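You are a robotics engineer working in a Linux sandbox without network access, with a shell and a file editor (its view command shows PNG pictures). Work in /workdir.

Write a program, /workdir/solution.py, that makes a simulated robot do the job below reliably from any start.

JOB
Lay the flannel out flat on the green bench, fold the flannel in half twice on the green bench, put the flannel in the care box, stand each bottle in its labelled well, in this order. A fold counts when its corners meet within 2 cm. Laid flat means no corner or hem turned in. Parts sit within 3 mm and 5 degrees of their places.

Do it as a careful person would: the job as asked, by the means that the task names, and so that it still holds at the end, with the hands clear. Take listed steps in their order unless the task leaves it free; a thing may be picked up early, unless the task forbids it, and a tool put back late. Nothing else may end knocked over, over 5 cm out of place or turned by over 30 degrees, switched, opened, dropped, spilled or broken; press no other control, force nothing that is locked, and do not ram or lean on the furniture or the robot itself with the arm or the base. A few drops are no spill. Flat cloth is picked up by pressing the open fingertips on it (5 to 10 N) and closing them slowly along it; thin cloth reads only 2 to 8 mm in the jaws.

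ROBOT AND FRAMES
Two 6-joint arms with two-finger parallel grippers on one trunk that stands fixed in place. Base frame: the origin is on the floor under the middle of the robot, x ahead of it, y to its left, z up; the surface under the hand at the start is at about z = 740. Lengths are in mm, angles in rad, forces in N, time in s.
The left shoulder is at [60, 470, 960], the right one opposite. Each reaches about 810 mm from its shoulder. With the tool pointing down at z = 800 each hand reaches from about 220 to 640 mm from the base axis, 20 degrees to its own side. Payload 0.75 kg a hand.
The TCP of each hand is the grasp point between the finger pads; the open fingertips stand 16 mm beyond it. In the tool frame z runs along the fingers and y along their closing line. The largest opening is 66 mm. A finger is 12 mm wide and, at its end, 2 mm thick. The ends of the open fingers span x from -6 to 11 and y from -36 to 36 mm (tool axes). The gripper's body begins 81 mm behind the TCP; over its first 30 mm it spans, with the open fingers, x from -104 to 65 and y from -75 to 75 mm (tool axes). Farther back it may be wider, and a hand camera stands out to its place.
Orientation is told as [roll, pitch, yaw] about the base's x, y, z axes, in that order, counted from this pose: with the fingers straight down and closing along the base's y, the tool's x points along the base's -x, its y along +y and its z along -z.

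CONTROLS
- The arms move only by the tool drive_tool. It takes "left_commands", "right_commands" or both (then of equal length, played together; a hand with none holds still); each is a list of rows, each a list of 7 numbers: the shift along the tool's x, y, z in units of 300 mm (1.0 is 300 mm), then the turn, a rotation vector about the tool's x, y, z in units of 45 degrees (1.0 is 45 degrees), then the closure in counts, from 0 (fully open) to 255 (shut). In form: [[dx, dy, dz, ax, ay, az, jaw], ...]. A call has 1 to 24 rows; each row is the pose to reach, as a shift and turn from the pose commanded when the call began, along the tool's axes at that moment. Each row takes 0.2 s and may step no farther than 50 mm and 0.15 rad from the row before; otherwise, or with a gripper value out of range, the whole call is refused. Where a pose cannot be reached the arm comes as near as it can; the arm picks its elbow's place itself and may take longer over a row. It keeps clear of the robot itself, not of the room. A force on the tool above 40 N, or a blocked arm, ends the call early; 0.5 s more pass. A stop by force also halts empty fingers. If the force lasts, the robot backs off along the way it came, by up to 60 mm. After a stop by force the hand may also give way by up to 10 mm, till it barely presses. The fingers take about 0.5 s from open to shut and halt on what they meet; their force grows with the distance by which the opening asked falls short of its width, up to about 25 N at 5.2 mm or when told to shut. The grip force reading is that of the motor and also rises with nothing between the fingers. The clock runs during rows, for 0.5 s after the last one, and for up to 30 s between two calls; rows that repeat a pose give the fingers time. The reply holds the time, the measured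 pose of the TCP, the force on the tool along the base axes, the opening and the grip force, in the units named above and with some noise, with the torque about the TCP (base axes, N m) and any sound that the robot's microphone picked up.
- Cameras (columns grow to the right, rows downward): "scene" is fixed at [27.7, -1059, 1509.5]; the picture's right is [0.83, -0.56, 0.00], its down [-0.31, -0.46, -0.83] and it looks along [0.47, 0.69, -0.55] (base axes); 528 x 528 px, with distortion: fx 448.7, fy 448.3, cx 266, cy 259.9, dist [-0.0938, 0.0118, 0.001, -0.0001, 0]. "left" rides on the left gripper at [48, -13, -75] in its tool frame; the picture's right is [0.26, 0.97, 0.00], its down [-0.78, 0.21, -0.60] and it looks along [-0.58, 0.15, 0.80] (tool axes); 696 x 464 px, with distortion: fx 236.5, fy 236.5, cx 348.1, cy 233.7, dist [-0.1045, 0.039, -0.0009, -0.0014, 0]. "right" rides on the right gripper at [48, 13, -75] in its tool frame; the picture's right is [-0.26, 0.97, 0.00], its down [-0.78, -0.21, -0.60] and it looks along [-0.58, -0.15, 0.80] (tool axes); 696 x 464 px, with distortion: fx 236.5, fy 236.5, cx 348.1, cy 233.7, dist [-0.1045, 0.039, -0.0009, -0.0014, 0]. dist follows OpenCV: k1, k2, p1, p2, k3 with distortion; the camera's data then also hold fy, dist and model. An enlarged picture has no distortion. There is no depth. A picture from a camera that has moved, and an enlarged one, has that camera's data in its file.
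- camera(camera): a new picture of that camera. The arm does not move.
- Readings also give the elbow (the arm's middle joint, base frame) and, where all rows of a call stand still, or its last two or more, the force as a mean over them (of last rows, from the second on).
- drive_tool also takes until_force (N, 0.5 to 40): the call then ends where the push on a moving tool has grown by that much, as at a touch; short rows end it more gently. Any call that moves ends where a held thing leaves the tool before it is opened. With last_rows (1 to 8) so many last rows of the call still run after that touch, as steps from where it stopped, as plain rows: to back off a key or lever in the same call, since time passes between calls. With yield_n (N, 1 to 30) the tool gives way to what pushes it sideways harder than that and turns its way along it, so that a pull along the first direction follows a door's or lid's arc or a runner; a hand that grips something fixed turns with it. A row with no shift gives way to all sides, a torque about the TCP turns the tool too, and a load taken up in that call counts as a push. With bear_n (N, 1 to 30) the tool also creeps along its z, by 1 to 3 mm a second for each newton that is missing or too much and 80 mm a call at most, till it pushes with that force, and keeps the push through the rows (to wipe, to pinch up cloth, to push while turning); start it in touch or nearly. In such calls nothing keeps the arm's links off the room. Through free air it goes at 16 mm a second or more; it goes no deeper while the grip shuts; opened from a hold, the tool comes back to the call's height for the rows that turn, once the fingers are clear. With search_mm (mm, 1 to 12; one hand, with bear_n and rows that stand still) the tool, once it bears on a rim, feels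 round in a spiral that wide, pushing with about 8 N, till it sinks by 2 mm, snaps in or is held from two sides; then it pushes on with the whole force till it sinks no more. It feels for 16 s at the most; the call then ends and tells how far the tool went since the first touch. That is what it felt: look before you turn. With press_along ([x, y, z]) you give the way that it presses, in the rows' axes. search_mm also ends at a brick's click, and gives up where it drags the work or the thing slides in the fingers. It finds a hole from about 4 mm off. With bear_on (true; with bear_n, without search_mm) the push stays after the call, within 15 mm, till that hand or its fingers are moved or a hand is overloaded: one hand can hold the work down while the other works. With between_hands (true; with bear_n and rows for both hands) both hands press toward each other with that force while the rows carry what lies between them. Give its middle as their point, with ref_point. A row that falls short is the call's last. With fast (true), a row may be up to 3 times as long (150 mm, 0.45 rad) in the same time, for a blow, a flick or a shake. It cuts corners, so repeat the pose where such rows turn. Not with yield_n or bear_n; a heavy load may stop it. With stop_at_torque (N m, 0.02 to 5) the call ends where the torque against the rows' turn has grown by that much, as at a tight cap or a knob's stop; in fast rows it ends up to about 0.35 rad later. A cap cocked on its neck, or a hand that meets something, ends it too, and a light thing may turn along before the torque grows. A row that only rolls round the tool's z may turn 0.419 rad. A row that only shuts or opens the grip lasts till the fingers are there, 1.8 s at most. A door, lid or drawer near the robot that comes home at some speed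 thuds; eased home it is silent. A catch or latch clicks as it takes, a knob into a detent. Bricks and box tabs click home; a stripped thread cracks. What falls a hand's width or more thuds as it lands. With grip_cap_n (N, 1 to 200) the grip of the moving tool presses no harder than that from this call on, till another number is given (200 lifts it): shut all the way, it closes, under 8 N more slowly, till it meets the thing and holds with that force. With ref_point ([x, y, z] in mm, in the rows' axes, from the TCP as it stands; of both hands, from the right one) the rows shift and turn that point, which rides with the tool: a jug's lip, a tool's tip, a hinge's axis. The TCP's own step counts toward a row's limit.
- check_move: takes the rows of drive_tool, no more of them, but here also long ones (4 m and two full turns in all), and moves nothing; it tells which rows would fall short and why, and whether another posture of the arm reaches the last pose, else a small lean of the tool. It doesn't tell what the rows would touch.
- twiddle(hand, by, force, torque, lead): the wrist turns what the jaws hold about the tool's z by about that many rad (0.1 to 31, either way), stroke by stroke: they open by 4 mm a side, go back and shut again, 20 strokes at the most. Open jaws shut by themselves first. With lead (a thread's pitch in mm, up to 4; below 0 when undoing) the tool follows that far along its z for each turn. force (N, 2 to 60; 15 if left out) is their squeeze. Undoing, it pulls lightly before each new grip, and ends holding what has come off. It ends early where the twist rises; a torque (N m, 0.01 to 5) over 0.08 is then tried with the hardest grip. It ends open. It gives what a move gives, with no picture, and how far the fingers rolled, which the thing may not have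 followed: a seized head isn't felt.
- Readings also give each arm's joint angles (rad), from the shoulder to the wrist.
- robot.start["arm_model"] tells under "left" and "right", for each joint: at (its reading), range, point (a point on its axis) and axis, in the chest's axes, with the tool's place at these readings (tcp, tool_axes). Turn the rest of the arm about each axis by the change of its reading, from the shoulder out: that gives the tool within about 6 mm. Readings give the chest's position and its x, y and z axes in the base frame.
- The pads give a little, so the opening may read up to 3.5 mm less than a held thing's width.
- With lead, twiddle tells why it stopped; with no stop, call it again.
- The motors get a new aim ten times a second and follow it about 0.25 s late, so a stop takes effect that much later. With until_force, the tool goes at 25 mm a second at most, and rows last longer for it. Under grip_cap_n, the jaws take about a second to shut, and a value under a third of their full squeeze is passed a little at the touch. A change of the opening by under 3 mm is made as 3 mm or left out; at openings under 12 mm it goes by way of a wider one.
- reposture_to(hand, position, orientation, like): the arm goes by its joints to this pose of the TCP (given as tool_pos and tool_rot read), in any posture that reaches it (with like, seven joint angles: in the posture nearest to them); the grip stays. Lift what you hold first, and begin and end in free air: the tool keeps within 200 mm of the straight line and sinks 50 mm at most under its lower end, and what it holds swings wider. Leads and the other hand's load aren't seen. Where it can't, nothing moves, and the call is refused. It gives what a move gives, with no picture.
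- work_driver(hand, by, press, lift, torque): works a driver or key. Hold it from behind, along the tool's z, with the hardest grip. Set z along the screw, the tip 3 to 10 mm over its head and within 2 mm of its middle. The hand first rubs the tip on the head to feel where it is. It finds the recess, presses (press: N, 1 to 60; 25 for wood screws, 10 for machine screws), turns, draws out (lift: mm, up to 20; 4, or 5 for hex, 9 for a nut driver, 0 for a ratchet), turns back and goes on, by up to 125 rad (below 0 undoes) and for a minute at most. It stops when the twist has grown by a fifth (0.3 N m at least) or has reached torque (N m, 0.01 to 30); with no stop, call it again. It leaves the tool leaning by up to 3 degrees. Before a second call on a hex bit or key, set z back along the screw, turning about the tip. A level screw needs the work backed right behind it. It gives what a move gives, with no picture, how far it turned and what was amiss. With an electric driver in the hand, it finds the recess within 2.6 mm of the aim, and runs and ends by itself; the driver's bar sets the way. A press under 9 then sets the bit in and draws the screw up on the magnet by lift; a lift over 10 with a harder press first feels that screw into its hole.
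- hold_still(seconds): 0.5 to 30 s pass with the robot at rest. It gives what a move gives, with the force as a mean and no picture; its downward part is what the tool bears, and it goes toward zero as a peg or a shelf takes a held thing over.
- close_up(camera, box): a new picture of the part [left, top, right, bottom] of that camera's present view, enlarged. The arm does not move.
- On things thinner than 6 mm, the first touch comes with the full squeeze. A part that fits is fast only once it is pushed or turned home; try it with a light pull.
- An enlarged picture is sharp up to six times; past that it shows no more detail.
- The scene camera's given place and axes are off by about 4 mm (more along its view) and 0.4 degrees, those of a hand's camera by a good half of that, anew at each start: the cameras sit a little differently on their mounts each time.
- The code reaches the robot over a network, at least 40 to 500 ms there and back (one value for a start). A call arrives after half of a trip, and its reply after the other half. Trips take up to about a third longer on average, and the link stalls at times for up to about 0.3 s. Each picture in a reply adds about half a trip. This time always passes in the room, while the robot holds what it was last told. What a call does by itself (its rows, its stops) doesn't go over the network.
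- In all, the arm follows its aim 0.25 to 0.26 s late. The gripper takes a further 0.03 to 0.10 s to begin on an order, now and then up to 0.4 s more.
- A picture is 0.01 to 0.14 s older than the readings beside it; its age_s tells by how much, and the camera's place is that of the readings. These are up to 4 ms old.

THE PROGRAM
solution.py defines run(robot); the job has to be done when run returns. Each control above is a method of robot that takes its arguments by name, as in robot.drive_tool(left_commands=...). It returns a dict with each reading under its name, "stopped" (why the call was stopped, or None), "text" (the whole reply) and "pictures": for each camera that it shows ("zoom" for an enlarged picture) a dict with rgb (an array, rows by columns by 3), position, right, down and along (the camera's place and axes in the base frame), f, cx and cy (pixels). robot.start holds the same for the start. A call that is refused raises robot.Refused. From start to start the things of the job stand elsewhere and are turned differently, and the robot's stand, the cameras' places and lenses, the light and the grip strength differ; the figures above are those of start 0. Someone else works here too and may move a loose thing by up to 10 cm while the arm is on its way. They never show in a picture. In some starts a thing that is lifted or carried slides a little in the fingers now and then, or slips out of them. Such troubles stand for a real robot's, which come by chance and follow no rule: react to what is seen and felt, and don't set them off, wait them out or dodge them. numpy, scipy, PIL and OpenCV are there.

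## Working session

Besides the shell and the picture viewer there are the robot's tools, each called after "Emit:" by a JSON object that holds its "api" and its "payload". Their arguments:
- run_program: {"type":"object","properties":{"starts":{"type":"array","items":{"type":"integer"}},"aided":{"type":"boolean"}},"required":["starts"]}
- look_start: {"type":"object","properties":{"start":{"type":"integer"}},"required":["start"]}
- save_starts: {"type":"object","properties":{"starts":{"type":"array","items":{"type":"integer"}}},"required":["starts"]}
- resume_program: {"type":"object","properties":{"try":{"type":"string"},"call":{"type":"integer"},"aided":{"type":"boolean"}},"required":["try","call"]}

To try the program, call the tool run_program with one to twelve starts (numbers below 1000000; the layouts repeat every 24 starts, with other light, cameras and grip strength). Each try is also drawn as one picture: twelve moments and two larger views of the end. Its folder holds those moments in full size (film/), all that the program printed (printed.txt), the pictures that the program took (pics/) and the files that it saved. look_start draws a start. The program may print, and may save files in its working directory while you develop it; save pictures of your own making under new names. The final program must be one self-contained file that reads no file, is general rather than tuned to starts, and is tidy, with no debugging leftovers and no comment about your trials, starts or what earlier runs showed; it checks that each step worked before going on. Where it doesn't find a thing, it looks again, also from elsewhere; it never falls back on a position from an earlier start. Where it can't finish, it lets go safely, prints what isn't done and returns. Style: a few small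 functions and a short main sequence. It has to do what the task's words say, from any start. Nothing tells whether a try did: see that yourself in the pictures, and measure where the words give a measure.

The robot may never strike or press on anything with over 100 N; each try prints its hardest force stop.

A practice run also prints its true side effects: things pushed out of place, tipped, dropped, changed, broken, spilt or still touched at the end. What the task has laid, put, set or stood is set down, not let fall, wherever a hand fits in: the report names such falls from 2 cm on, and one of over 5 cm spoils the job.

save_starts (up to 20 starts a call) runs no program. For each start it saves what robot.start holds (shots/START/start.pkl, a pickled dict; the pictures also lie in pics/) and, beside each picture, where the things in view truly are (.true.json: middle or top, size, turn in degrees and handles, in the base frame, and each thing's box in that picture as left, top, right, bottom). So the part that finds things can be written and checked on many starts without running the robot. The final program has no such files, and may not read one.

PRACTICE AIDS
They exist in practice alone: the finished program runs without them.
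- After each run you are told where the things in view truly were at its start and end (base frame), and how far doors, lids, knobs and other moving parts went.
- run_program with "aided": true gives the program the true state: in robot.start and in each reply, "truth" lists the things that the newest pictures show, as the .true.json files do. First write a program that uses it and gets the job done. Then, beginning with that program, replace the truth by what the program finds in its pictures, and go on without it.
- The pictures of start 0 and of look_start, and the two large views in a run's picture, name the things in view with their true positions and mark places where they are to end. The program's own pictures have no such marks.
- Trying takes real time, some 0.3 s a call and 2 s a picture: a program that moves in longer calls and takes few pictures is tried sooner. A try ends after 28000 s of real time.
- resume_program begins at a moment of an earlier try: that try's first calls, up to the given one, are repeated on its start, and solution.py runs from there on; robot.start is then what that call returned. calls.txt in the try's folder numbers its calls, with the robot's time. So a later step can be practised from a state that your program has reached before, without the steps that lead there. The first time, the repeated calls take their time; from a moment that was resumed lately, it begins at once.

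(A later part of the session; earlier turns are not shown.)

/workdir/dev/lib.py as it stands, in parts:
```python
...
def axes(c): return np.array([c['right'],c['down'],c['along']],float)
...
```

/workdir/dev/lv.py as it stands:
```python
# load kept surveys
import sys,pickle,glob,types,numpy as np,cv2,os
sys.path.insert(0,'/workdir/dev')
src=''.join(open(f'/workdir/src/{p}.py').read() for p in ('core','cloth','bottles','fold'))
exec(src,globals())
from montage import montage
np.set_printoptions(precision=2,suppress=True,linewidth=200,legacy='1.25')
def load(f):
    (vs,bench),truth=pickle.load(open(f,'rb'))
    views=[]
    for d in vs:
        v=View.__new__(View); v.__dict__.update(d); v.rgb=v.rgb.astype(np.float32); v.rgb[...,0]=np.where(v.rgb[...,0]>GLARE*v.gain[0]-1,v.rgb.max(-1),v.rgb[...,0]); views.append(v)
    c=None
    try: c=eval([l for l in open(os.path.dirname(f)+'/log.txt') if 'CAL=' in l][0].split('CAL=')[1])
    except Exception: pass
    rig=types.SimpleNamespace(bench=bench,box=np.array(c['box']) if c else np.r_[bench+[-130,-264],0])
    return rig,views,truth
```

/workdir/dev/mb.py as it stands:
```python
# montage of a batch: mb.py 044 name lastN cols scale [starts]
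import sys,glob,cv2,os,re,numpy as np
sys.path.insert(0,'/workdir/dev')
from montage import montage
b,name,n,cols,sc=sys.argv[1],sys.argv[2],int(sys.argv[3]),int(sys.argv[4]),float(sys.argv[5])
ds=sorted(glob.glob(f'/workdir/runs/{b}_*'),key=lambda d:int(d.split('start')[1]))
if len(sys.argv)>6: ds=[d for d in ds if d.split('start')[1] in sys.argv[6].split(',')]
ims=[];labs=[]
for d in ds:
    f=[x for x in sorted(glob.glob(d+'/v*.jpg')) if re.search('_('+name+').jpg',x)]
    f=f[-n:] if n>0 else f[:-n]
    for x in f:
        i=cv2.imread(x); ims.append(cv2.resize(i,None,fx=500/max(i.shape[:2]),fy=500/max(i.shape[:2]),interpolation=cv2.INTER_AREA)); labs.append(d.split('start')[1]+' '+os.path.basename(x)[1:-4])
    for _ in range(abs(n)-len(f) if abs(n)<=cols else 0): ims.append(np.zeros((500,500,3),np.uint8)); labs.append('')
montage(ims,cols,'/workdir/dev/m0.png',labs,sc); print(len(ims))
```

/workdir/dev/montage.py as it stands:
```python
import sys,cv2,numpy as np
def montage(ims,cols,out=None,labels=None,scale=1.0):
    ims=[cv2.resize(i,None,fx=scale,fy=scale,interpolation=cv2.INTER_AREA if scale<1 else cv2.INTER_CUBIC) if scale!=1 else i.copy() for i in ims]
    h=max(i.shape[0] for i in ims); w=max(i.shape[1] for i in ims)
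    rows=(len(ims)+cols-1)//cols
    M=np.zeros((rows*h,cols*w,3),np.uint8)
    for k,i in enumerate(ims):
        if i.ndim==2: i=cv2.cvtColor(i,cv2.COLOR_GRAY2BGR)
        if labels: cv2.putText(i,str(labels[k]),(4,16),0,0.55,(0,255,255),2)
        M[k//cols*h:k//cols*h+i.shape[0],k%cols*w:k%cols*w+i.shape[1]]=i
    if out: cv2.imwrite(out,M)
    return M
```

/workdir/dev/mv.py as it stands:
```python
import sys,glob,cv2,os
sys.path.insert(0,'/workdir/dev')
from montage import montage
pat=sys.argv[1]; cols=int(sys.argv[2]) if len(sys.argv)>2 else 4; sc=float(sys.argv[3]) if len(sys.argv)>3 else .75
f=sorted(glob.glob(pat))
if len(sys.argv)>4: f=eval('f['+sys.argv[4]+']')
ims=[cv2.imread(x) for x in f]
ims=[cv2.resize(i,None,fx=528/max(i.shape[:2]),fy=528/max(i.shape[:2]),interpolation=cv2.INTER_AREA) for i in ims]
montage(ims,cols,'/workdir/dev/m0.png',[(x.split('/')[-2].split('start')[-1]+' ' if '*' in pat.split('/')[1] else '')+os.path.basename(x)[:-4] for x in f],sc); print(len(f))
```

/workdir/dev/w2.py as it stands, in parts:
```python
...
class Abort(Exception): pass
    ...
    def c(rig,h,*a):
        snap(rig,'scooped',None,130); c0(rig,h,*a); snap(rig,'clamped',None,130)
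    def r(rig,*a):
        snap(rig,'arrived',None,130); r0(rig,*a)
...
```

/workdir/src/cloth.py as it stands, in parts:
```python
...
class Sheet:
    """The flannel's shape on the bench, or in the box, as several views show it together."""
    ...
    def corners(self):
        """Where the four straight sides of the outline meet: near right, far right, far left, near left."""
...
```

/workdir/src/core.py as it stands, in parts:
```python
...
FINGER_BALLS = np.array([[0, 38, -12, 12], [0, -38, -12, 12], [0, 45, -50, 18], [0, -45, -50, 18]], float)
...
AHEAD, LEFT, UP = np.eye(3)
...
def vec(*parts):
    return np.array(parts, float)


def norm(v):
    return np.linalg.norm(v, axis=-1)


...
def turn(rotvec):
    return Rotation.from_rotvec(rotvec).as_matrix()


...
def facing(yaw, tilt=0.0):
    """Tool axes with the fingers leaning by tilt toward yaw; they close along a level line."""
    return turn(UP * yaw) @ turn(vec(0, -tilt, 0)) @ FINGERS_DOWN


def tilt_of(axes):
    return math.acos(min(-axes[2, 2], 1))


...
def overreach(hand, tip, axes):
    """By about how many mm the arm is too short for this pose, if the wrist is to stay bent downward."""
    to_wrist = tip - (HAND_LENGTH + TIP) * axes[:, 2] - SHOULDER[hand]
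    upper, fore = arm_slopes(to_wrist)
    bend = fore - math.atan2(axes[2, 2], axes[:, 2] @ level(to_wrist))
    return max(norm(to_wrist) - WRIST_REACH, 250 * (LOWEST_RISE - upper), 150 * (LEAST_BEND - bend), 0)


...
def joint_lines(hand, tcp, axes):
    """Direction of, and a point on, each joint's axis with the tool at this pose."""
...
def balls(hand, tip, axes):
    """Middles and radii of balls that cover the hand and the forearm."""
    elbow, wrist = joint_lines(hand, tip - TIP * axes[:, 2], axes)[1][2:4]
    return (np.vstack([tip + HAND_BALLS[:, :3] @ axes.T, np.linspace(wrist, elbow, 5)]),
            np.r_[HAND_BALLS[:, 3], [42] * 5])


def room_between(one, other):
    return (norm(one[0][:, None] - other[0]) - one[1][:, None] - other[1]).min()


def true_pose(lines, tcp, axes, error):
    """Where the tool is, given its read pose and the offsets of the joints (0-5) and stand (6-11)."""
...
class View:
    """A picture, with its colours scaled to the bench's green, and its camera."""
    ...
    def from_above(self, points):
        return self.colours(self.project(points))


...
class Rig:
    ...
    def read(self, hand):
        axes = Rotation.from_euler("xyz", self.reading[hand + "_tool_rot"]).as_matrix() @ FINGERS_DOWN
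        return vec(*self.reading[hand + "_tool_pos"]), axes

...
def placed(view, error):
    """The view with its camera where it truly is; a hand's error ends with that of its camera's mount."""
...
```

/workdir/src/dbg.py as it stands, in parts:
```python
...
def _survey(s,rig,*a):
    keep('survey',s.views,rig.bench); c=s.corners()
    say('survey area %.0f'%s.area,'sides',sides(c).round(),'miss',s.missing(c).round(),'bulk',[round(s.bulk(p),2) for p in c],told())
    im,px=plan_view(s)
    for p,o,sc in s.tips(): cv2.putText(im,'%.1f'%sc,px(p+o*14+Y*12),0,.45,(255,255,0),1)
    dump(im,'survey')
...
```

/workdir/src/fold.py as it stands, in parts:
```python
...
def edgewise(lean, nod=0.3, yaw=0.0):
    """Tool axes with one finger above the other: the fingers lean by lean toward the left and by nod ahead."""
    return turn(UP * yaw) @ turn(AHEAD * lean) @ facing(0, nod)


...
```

View /workdir/dev/m0.png

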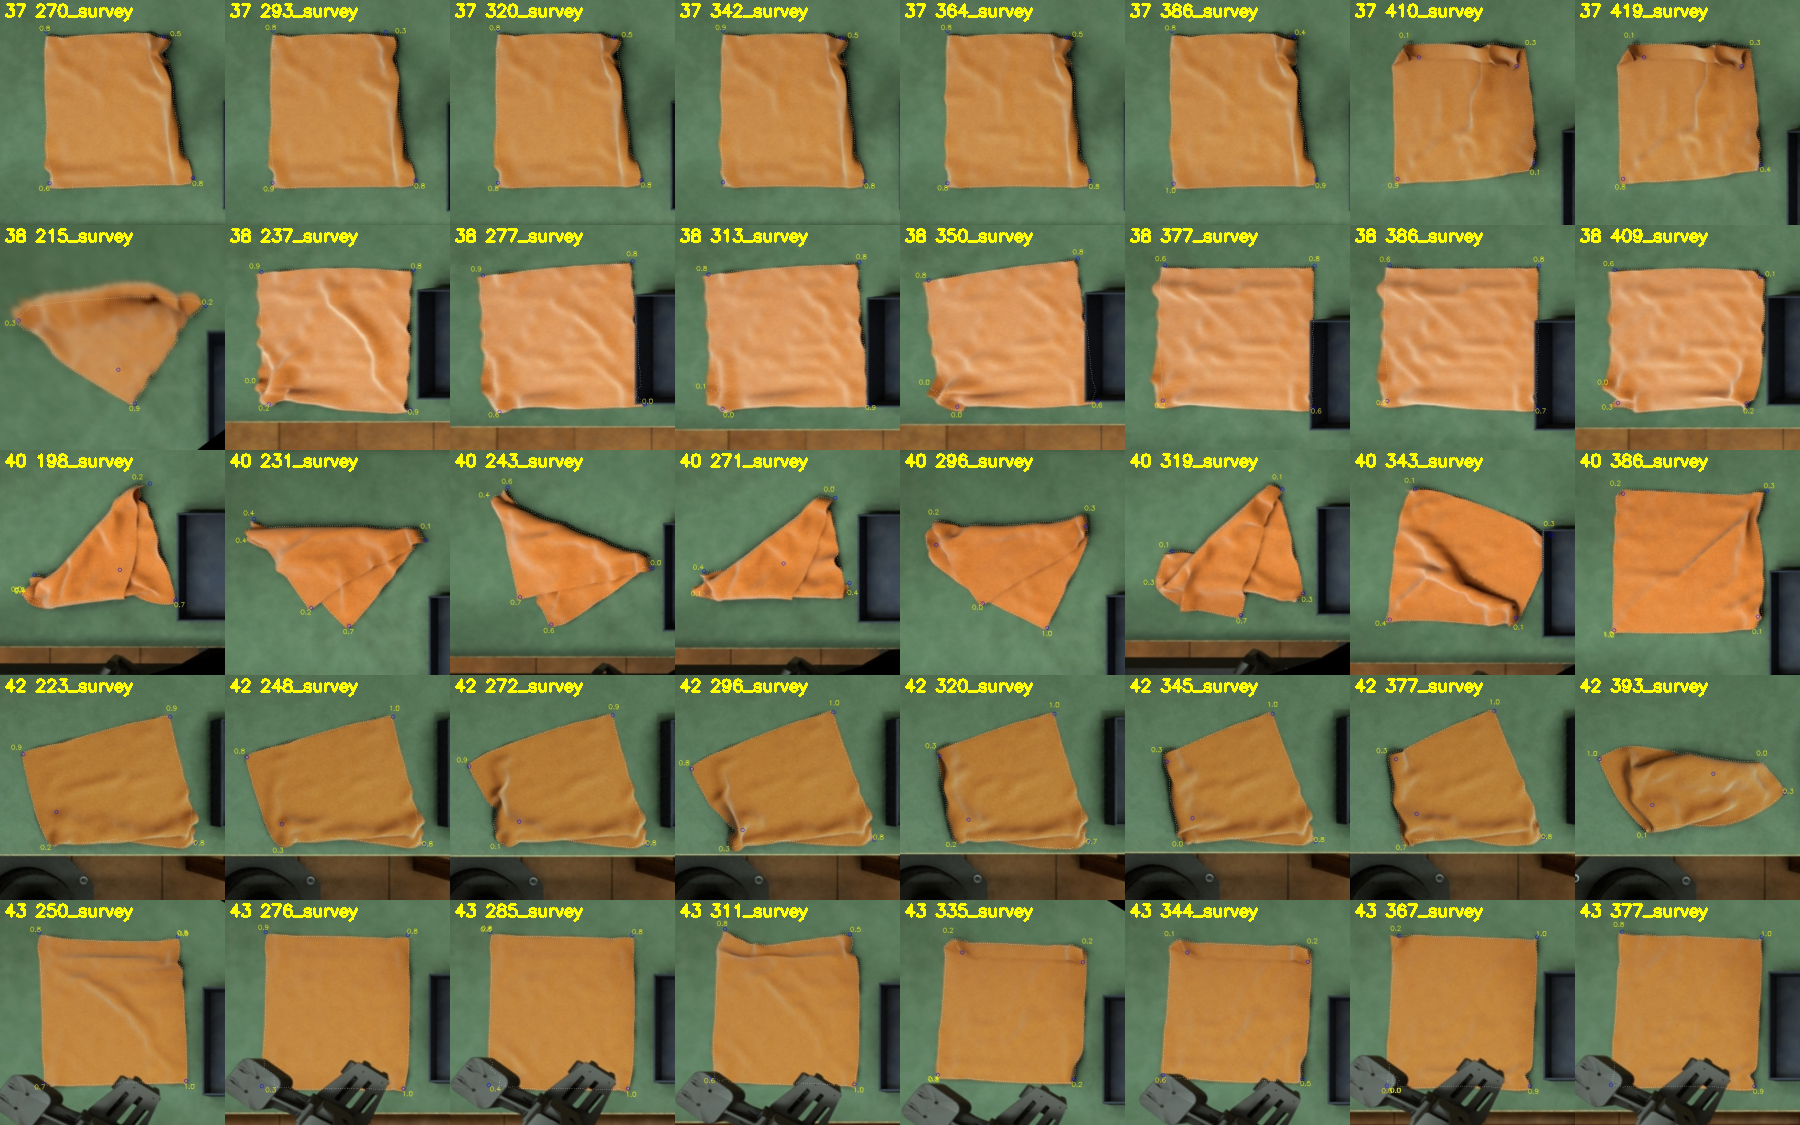

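```bash
cd /workdir && python3 dev/mb.py 087 'FLAT|fold1' 2 4 0.75 30,31,39,43; for s in 30 31 39 43 45 33; do grep -A4 'FLAT' runs/087_start$s/log.txt | grep -E 'pinch|gaps|STOP|TEXT|WRIST' | cut -c1-170; done;  grep -E 'survey area|pair|stretched' runs/087_start38/log.txt | tail -18 | sed -E 's/\[\[.*open/open/' | cut -c1-150
```

```text
8
[293 t=481 r=827] pinch True 44 [('l', [445.0, 130.0], 2.2, 'd', 129), ('r', [443.0, -134.0], 2.2, 'd', 138)]
[299 t=490 r=849] gaps [2.2, 1.9]
[344 t=646 r=1052] WRIST right [0.885, 0.562, 0.0, 1.974, 0.576, 0.091, -0.639] [358.1, -91.0, 763.2]
[344 t=646 r=1052] pinch True 44 [('l', [431.0, 201.0], 2.6, 'd', 122), ('r', [362.0, -88.0], 2.6, 'd', 46)]
[350 t=657 r=1072] gaps [2.6, 2.2]
[259 t=406 r=611] pinch True 44 [('l', [433.0, 201.0], 2.2, 'd', 127), ('r', [412.0, -81.0], 2.0, 'd', 128)]
[265 t=417 r=633] gaps [2.0, 2.0]
[384 t=652 r=1009] WRIST right [0.885, 0.466, 0.0, 2.14, -0.661, 0.096, 0.658] [341.3, -145.1, 764.3]
[389 t=674 r=1037] WRIST right [0.894, 0.501, 0.0, 2.135, -1.026, 0.066, 1.026] [340.2, -139.7, 754.6]
[389 t=674 r=1037] pinch True 44 [('l', [447.0, 128.0], 2.2, 'd', 123), ('r', [339.0, -134.0], 1.8, 'd', 40)]
[390 t=676 r=1041] WRIST right [0.878, 0.501, 0.0, 2.14, -0.459, 0.04, 0.38] [337.4, -141.1, 753.2]
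[287 t=465 r=704] STOP stopped in row 21 (left hand): the held thing left the tool; the commanded pose is now the measured one
[288 t=466 r=706] pinch True 44 [('l', [437.0, 123.0], 2.2, 'd', 132), ('r', [436.0, -141.0], 2.2, 'd', 127)]
[297 t=479 r=732] gaps [2.2, 2.2]
[201 t=371 r=473] pinch True 44 [('l', [479.0, 191.0], 2.4, 'd', 134), ('r', [473.0, -72.0], 2.0, 'd', 136)]
[210 t=385 r=512] gaps [2.4, 2.0]
[268 t=432 r=780] stretched to 226 [3.6, 2.4] [14.0, -10.5, 4.6] [12.2, 12.2, 2.6]
[277 t=450 r=810] survey area 88526 sides [298. 313. 273. 307.] miss [4. 3. 7. 5.] bulk [0.0, 0.01, 0.01, 0.06] open 0.97 top 755.0
[277 t=450 r=810] pair [([277.0, 187.0], 'true', 'end', 0.0, 'c1'), ([291.0, -107.0], 'true', 'end', 0.0, 'c2')]
[305 t=502 r=892] stretched to 226 [3.2, 2.8] [12.8, -10.5, 4.1] [13.0, 13.1, 3.4]
[313 t=520 r=925] survey area 89143 sides [295. 312. 271. 311.] miss [6. 2. 6. 2.] bulk [0.0, 0.02, 0.02, 0.04] open 0.96 top 755.0
[313 t=520 r=925] pair [([304.0, 232.0], 'no', 'end', 0.0, 'c1'), ([297.0, -92.0], 'true', 'end', 0.0, 'c2')]
[342 t=567 r=1000] stretched to 244 [2.0, 2.8] [14.3, -10.7, 4.9] [13.3, 13.2, 2.8]
[350 t=585 r=1030] survey area 87966 sides [301. 313. 263. 314.] miss [9. 3. 5. 8.] bulk [0.0, 0.02, 0.02, 0.15] open 0.95 top 762.0
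[350 t=585 r=1030] pair None
[350 t=585 r=1030] pair [([540.0, 230.0], 'true', 'end', 0.0, 'c0'), ([585.0, -73.0], 'true', 'end', 0.6, 'c3')]
[367 t=615 r=1074] stretched to 240 [2.4, 2.0] [13.9, -9.4, 2.8] [12.4, 13.2, 3.7]
[377 t=636 r=1107] survey area 89714 sides [291. 316. 277. 309.] miss [4. 3. 8. 6.] bulk [0.03, 0.01, 0.03, 0.13] open 0.98 top 753.0
[386 t=652 r=1122] survey area 89269 sides [292. 317. 275. 309.] miss [6. 2. 8. 3.] bulk [0.03, 0.01, 0.04, 0.11] open 0.98 top 753.0
[386 t=652 r=1122] pair [([354.0, 208.0], 'true', 'end', 0.0, 'c1'), ([337.0, -97.0], 'true', 'end', 0.0, 'c2')]
[401 t=680 r=1162] stretched to 244 [2.4, 2.0] [14.2, -10.4, 4.8] [11.2, 10.6, 1.4]
[409 t=698 r=1191] survey area 86594 sides [275. 319. 294. 295.] miss [14. 17.  7. 13.] bulk [0.06, 0.0, 0.05, 0.01] open 0.94 top 760.0
[409 t=698 r=1191] pair [([570.0, 220.0], 'true', 'deep', 0.15, 'c0'), ([553.0, -89.0], 'true', 'deep', 0.65, 'c3')]
[428 t=730 r=1235] stretched to 233 [2.0, 2.4] [13.5, -10.0, 4.5] [13.3, 12.3, 3.8]
```

View /workdir/dev/m0.png

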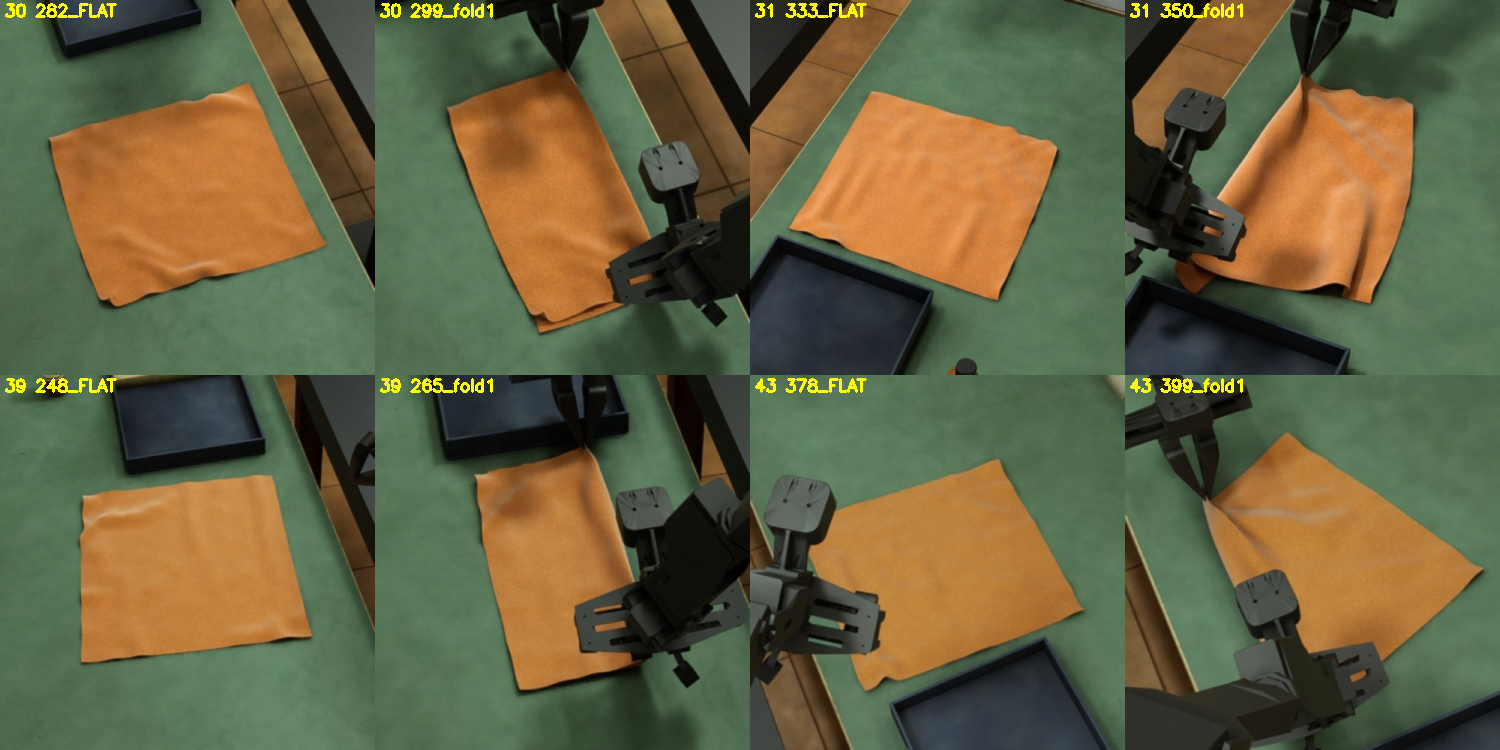

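```bash
cd /workdir && for s in 31 43 39; do ls runs/087_start$s/pics/*.png | tail -7 | xargs -n1 basename | tr '\n' ' '; echo; done; cat dev/pm.py
```

```text
397_zoom.png 419_zoom.png 423_right.png 424_zoom.png 430_zoom.png 433_left.png 434_zoom.png 
447_zoom.png 466_zoom.png 470_right.png 471_zoom.png 477_zoom.png 481_left.png 482_zoom.png 
303_zoom.png 322_zoom.png 326_right.png 327_zoom.png 336_zoom.png 339_left.png 340_zoom.png 
# montage of pictures of a run: pm.py run cols scale x0 y0 x1 y1 numbers...
import sys,glob,cv2
sys.path.insert(0,'/workdir/dev')
from montage import montage
cols,sc=int(sys.argv[1]),float(sys.argv[2]); x0,y0,x1,y1=map(int,sys.argv[3:7]); ims=[];labs=[]
for a in sys.argv[7:]:
    d,ns=a.split(':')
    for n in ns.split(','):
        f=glob.glob(f'/workdir/runs/{d}/pics/{int(n):03d}_*.png')[0]; ims.append(cv2.imread(f)[y0:y1,x0:x1]); labs.append(d[-2:]+' '+n)
montage(ims,cols,'/workdir/dev/m0.png',labs,sc)
```

```bash
cd /workdir && for s in 31 43 39; do ls runs/087_start$s/pics/*.png | tail -13 | head -7| xargs -n1 basename | tr '\n' ' '; echo; done
```

```text
376_left.png 377_right.png 378_zoom.png 379_zoom.png 383_left.png 384_right.png 397_zoom.png 
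422_left.png 423_right.png 424_zoom.png 425_zoom.png 428_left.png 429_right.png 447_zoom.png 
281_left.png 282_right.png 283_zoom.png 284_zoom.png 287_left.png 288_right.png 303_zoom.png 
```

```bash
cd /workdir && python3 dev/pm.py 3 0.75 0 0 696 464 087_start31:384 087_start43:429 087_start39:288 087_start43:422,423,424
```

```text
(no output)
```

View /workdir/dev/m0.png

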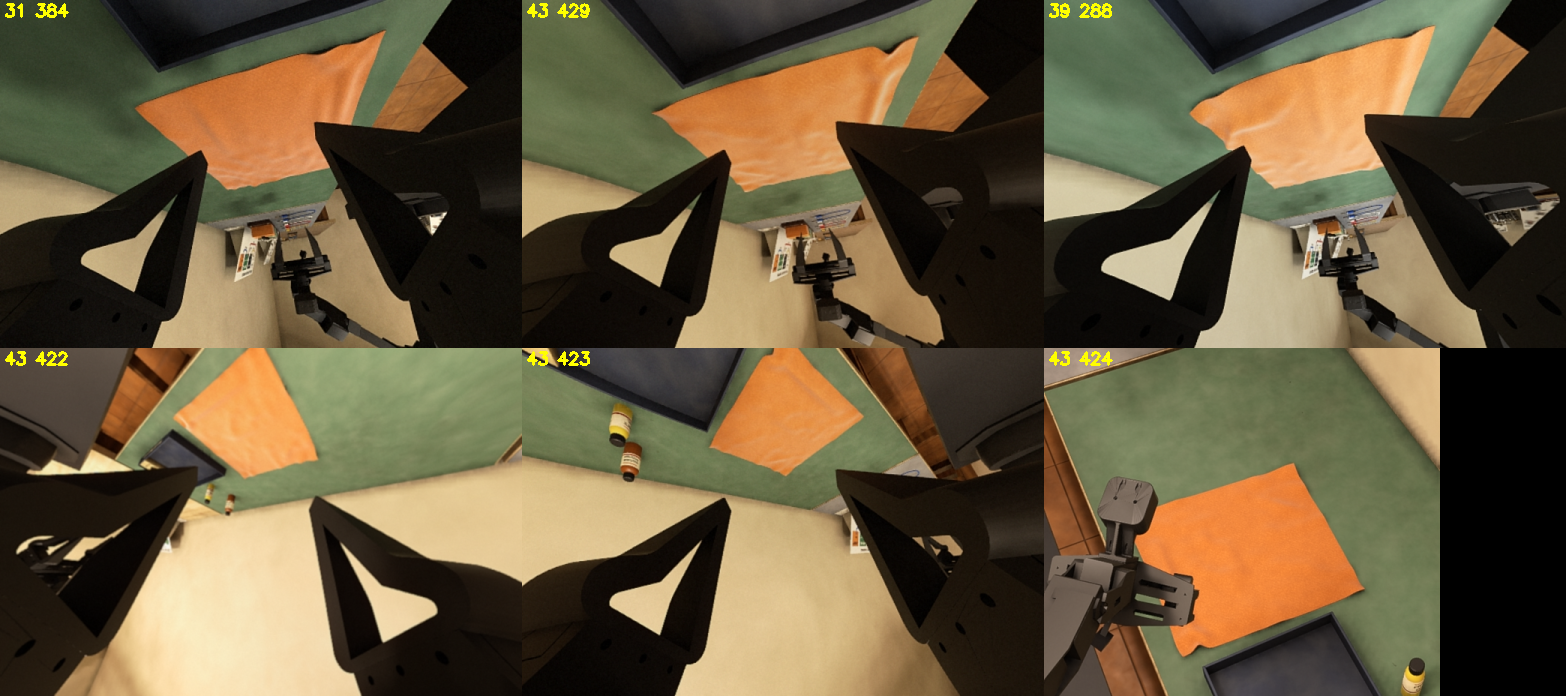

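```bash
cd /workdir && cat >> dev/lv.py <<'E'
import json
def cal_of(run): return eval([l for l in open(run+'/log.txt') if 'CAL=' in l][0].split('CAL=')[1])
def pic(run,n):
    "a program's picture, placed"
    f=glob.glob(f'{run}/pics/{n:03d}_*.json')[0]; cam=f.split('_')[-1][:-5]; d=json.load(open(f)); d['rgb']=cv2.imread(f[:-4]+'png')[...,::-1]
    v=View(d,np.ones(3)); c=cal_of(run); ks=sorted(glob.glob(run+'/k*_survey.pkl'))
    if cam=='zoom':
        cam='scene' if norm(v.position-json.load(open(glob.glob(run+'/pics/*scene.json')[0]))['position'])<5 else 'left' if v.position[1]>-50 else 'right'
    v.camera=cam; e=np.array(c['error'][cam])
    if cam!='scene':
        k=[u for u in load(ks[0])[1] if u.camera==cam][0]; tt,ta=true_pose(k.lines,*k.tool,e)
        R=(ta@turn(e[15:18])).T@k.axes.T; m=(k.position-tt)@ta-e[12:15]
        ax=v.axes.T@R.T; v.tool=(v.position-ax@m,ax); v.lines=joint_lines(cam,*v.tool)
    return placed(v,e)
E
cat > dev/t1.py <<'E'
exec(open('/workdir/dev/lv.py').read())
ims=[]
for run,n in (('087_start31',384),('087_start43',429),('087_start39',288)):
    run='/workdir/runs/'+run; rig,views,truth=load(sorted(glob.glob(run+'/k*_survey.pkl'))[-1]); s=Sheet(rig,views); v=pic(run,n); print(v.dist)
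    t=Sheet(rig,[v],s); print(s.corners()[:,:2].round().tolist(),t.corners()[:,:2].round().tolist(),truth['flannel']['own_corners'])
    im=np.clip(v.from_above(t.points),0,255).astype(np.uint8); cv2.drawContours(im,cv2.findContours(t.mask.astype(np.uint8),0,1)[0],-1,(255,255,255)); ims.append(im[::-1,::-1,::-1].copy())
montage(ims,3,'/workdir/dev/m0.png',['']*3,.8)
E
python3 dev/t1.py
```

```text
[-0.1   0.04 -0.   -0.    0.  ]
[[301.0, -101.0], [590.0, -94.0], [577.0, 219.0], [283.0, 211.0]] [[301.0, -101.0], [403.0, -99.0], [857.0, 227.0], [283.0, 212.0]] [[288.0, 202.0, 741.0], [576.0, 212.0, 741.0], [594.0, -96.0, 742.0], [304.0, -109.0, 743.0]]
[-0.1   0.04 -0.   -0.    0.  ]
[[290.0, -146.0], [593.0, -161.0], [603.0, 130.0], [292.0, 150.0]] [[287.0, -141.0], [386.0, -134.0], [894.0, 109.0], [292.0, 151.0]] [[296.0, 150.0, 741.0], [293.0, -144.0, 745.0], [599.0, -159.0, 747.0], [609.0, 127.0, 751.0]]
[-0.1   0.04 -0.   -0.    0.  ]
[[267.0, -86.0], [554.0, -104.0], [580.0, 202.0], [288.0, 228.0]] [[267.0, -86.0], [555.0, -104.0], [579.0, 202.0], [288.0, 228.0]] [[577.0, 202.0, 744.0], [283.0, 230.0, 744.0], [263.0, -83.0, 741.0], [550.0, -96.0, 750.0]]
```

View /workdir/dev/m0.png

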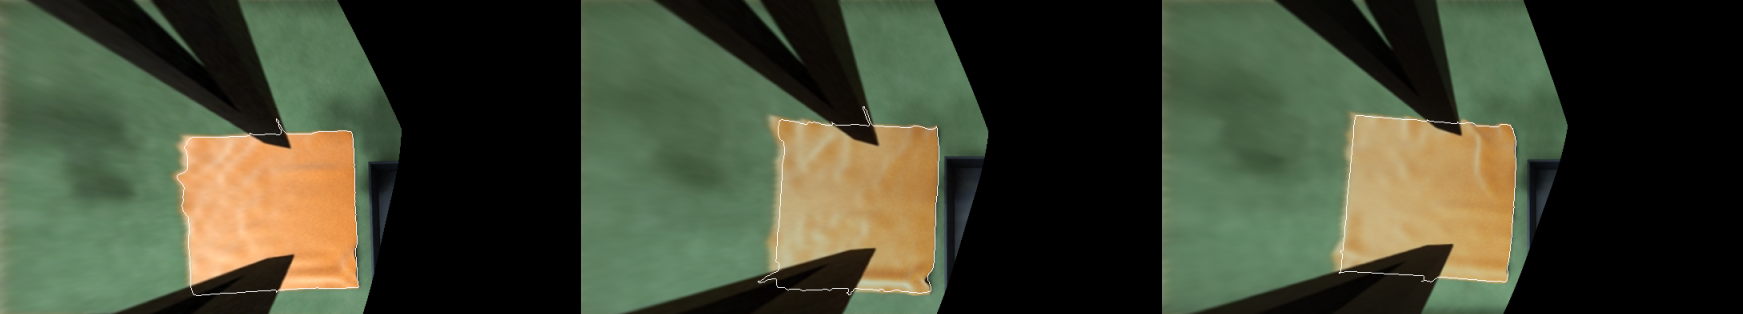

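```bash
cd /workdir && cat > dev/t2.py <<'E'
exec(open('/workdir/dev/lv.py').read())
end=vec(325,170,740)
def at_hem(x, y, height, swing=0.8, lean=-1.1,nod=.4): return end + vec(x, y, height), turn(swing * LEFT) @ edgewise(lean, nod)
body=np.array([[x,y,z] for x in(-104,65) for y in(-75,75) for z in (-97,-127)],float)
R=balls('right',end+vec(20,-50,70),facing(math.pi/2,.7))
for a in ((20,-18,55),(45,-22,40,.6),(70,-23,38,.4),(68,0,38,.8),(68,-15,32,0,-.95),(70,-23,38,.4,-1.0),(70,-23,38,.2,-1.0),(70,-23,38,0,-1.0)):
    t,ax=at_hem(*a); m,r=balls('left',t,ax)
    print(a,'balls',(m[:8,2]-r[:8]-740).round(),'fingers',((t+FINGER_BALLS[:,:3]@ax.T)[:,2]-FINGER_BALLS[:,3]-740).round(),'tips',[(t+s*33*ax[:,1]-end).round().tolist() for s in(1,-1)],'room',round(room_between((m,r),R)),'tilt',round(tilt_of(ax),2),'over',overreach('left',t,ax))
E
python3 dev/t2.py; sed -n '/clamp right/,$p' runs/087_start36/log.txt | cut -c1-200; grep -h -B3 'clamp left' runs/087*/log.txt | grep WRIST | cut -c1-130; python3 dev/mv.py "runs/087_start36/film/1[01]*.png" 2 1
```

```text
(20, -18, 55) balls [ 46.  52.  58. 117. 116.  69.  35. 107.] fingers [26. 73. 38. 93.] tips [[-1.0, -3.0, 35.0], [41.0, -33.0, 75.0]] room 23 tilt 0.96 over 37.97487006677392
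(45, -22, 40, 0.6) balls [ 30.  37.  36. 107.  92.  62.  35.  91.] fingers [ 7. 63. 17. 83.] tips [[28.0, -7.0, 16.0], [62.0, -37.0, 64.0]] room 29 tilt 0.97 over 64.27584797281386
(70, -23, 38, 0.4) balls [ 28.  33.  27. 106.  79.  65.  47.  85.] fingers [ 1. 64. 10. 84.] tips [[59.0, -8.0, 11.0], [81.0, -38.0, 65.0]] room 39 tilt 1.0 over 85.7467823324711
(68, 0, 38, 0.8) balls [ 29.  35.  41. 100.  99.  52.  18.  90.] fingers [ 9. 56. 21. 76.] tips [[47.0, 15.0, 18.0], [89.0, -15.0, 58.0]] room 58 tilt 0.96 over 14.241802937148053
(68, -15, 32, 0, -0.95) balls [22. 27. 21. 99. 53. 80. 84. 78.] fingers [-4. 57.  4. 77.] tips [[68.0, 4.0, 5.0], [68.0, -34.0, 59.0]] room 40 tilt 1.01 over 123.52123274107993
(70, -23, 38, 0.4, -1.0) balls [ 29.  38.  38. 112.  85.  76.  60.  97.] fingers [ 4. 63. 16. 85.] tips [[59.0, -5.0, 12.0], [81.0, -41.0, 64.0]] room 38 tilt 0.91 over 60.724228211237275
(70, -23, 38, 0.2, -1.0) balls [ 28.  35.  30. 109.  71.  79.  73.  89.] fingers [ 1. 64. 11. 85.] tips [[64.0, -5.0, 11.0], [76.0, -41.0, 65.0]] room 36 tilt 0.97 over 95.21868052338553
(70, -23, 38, 0, -1.0) balls [ 27.  30.  21. 102.  56.  80.  83.  78.] fingers [-0. 64.  7. 83.] tips [[70.0, -5.0, 10.0], [70.0, -41.0, 66.0]] room 34 tilt 1.05 over 129.8831694641949
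[348 t=671 r=897] clamp right 2.0
[355 t=687 r=926] WRIST left [0.464, 0.609, 0.0, 2.131, 1.988, 0.752, -0.885] [402.6, 158.8, 783.2]
[355 t=687 r=926] STOP stopped in row 6 (left hand): the force on the tool passed its limit at 40 N (the readings are from after the stop); the commanded
[355 t=687 r=926] TROUBLE stopped in row 6 (left hand): the force on the tool passed its limit at 40 N (the readings are from after the stop); the commanded pose is now the measured one
[355 t=687 r=926] put_down [65.1, 2.0]
[357 t=696 r=946] WRIST left [0.464, 0.609, 0.0, 2.131, 1.981, 0.749, -0.878] [402.1, 159.6, 782.2]
[361 t=701 r=954] box [ 368.9 -344.8] 0.001 [368.0, -344.0, 744.0]
[313 t=521 r=903] WRIST left [0.469, 0.597, 0.0, 2.152, 2.065, 0.763, -0.908] [404.9, 159.3, 789.2]
[314 t=524 r=910] WRIST left [0.457, 0.646, 0.0, 2.162, 2.114, 0.803, -1.004] [402.1, 164.4, 774.1]
[365 t=688 r=1115] WRIST left [0.344, 0.593, 0.0, 2.199, 1.948, 0.834, -0.979] [406.2, 200.5, 786.1]
[366 t=691 r=1121] WRIST left [0.326, 0.639, 0.0, 2.204, 1.983, 0.857, -1.063] [405.1, 206.9, 771.4]
[224 t=419 r=582] WRIST left [0.361, 0.611, 0.0, 2.168, 2.025, 0.845, -0.948] [420.1, 190.8, 790.2]
[225 t=423 r=593] WRIST left [0.351, 0.656, 0.0, 2.175, 2.061, 0.878, -1.023] [417.2, 195.1, 776.7]
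[261 t=488 r=782] WRIST left [0.463, 0.604, 0.0, 2.178, 1.986, 0.812, -0.965] [383.9, 160.7, 783.6]
[262 t=491 r=792] WRIST left [0.45, 0.651, 0.0, 2.187, 2.028, 0.845, -1.049] [381.2, 166.2, 769.4]
[278 t=444 r=685] WRIST left [0.401, 0.574, 0.0, 2.244, 1.963, 0.866, -0.911] [377.2, 182.8, 790.4]
[279 t=448 r=693] WRIST left [0.386, 0.621, 0.0, 2.253, 1.991, 0.895, -0.995] [373.5, 189.0, 775.9]
[412 t=715 r=1106] WRIST left [0.438, 0.62, 0.0, 2.128, 1.991, 0.791, -0.908] [408.0, 163.3, 785.0]
[413 t=718 r=1111] WRIST left [0.426, 0.665, 0.0, 2.147, 2.04, 0.831, -1.004] [402.1, 170.3, 769.6]
[310 t=514 r=798] WRIST left [0.457, 0.611, 0.0, 2.145, 2.002, 0.796, -0.852] [399.2, 158.3, 786.9]
[311 t=518 r=805] WRIST left [0.45, 0.656, 0.0, 2.15, 2.044, 0.833, -0.934] [395.9, 161.9, 772.8]
2
```

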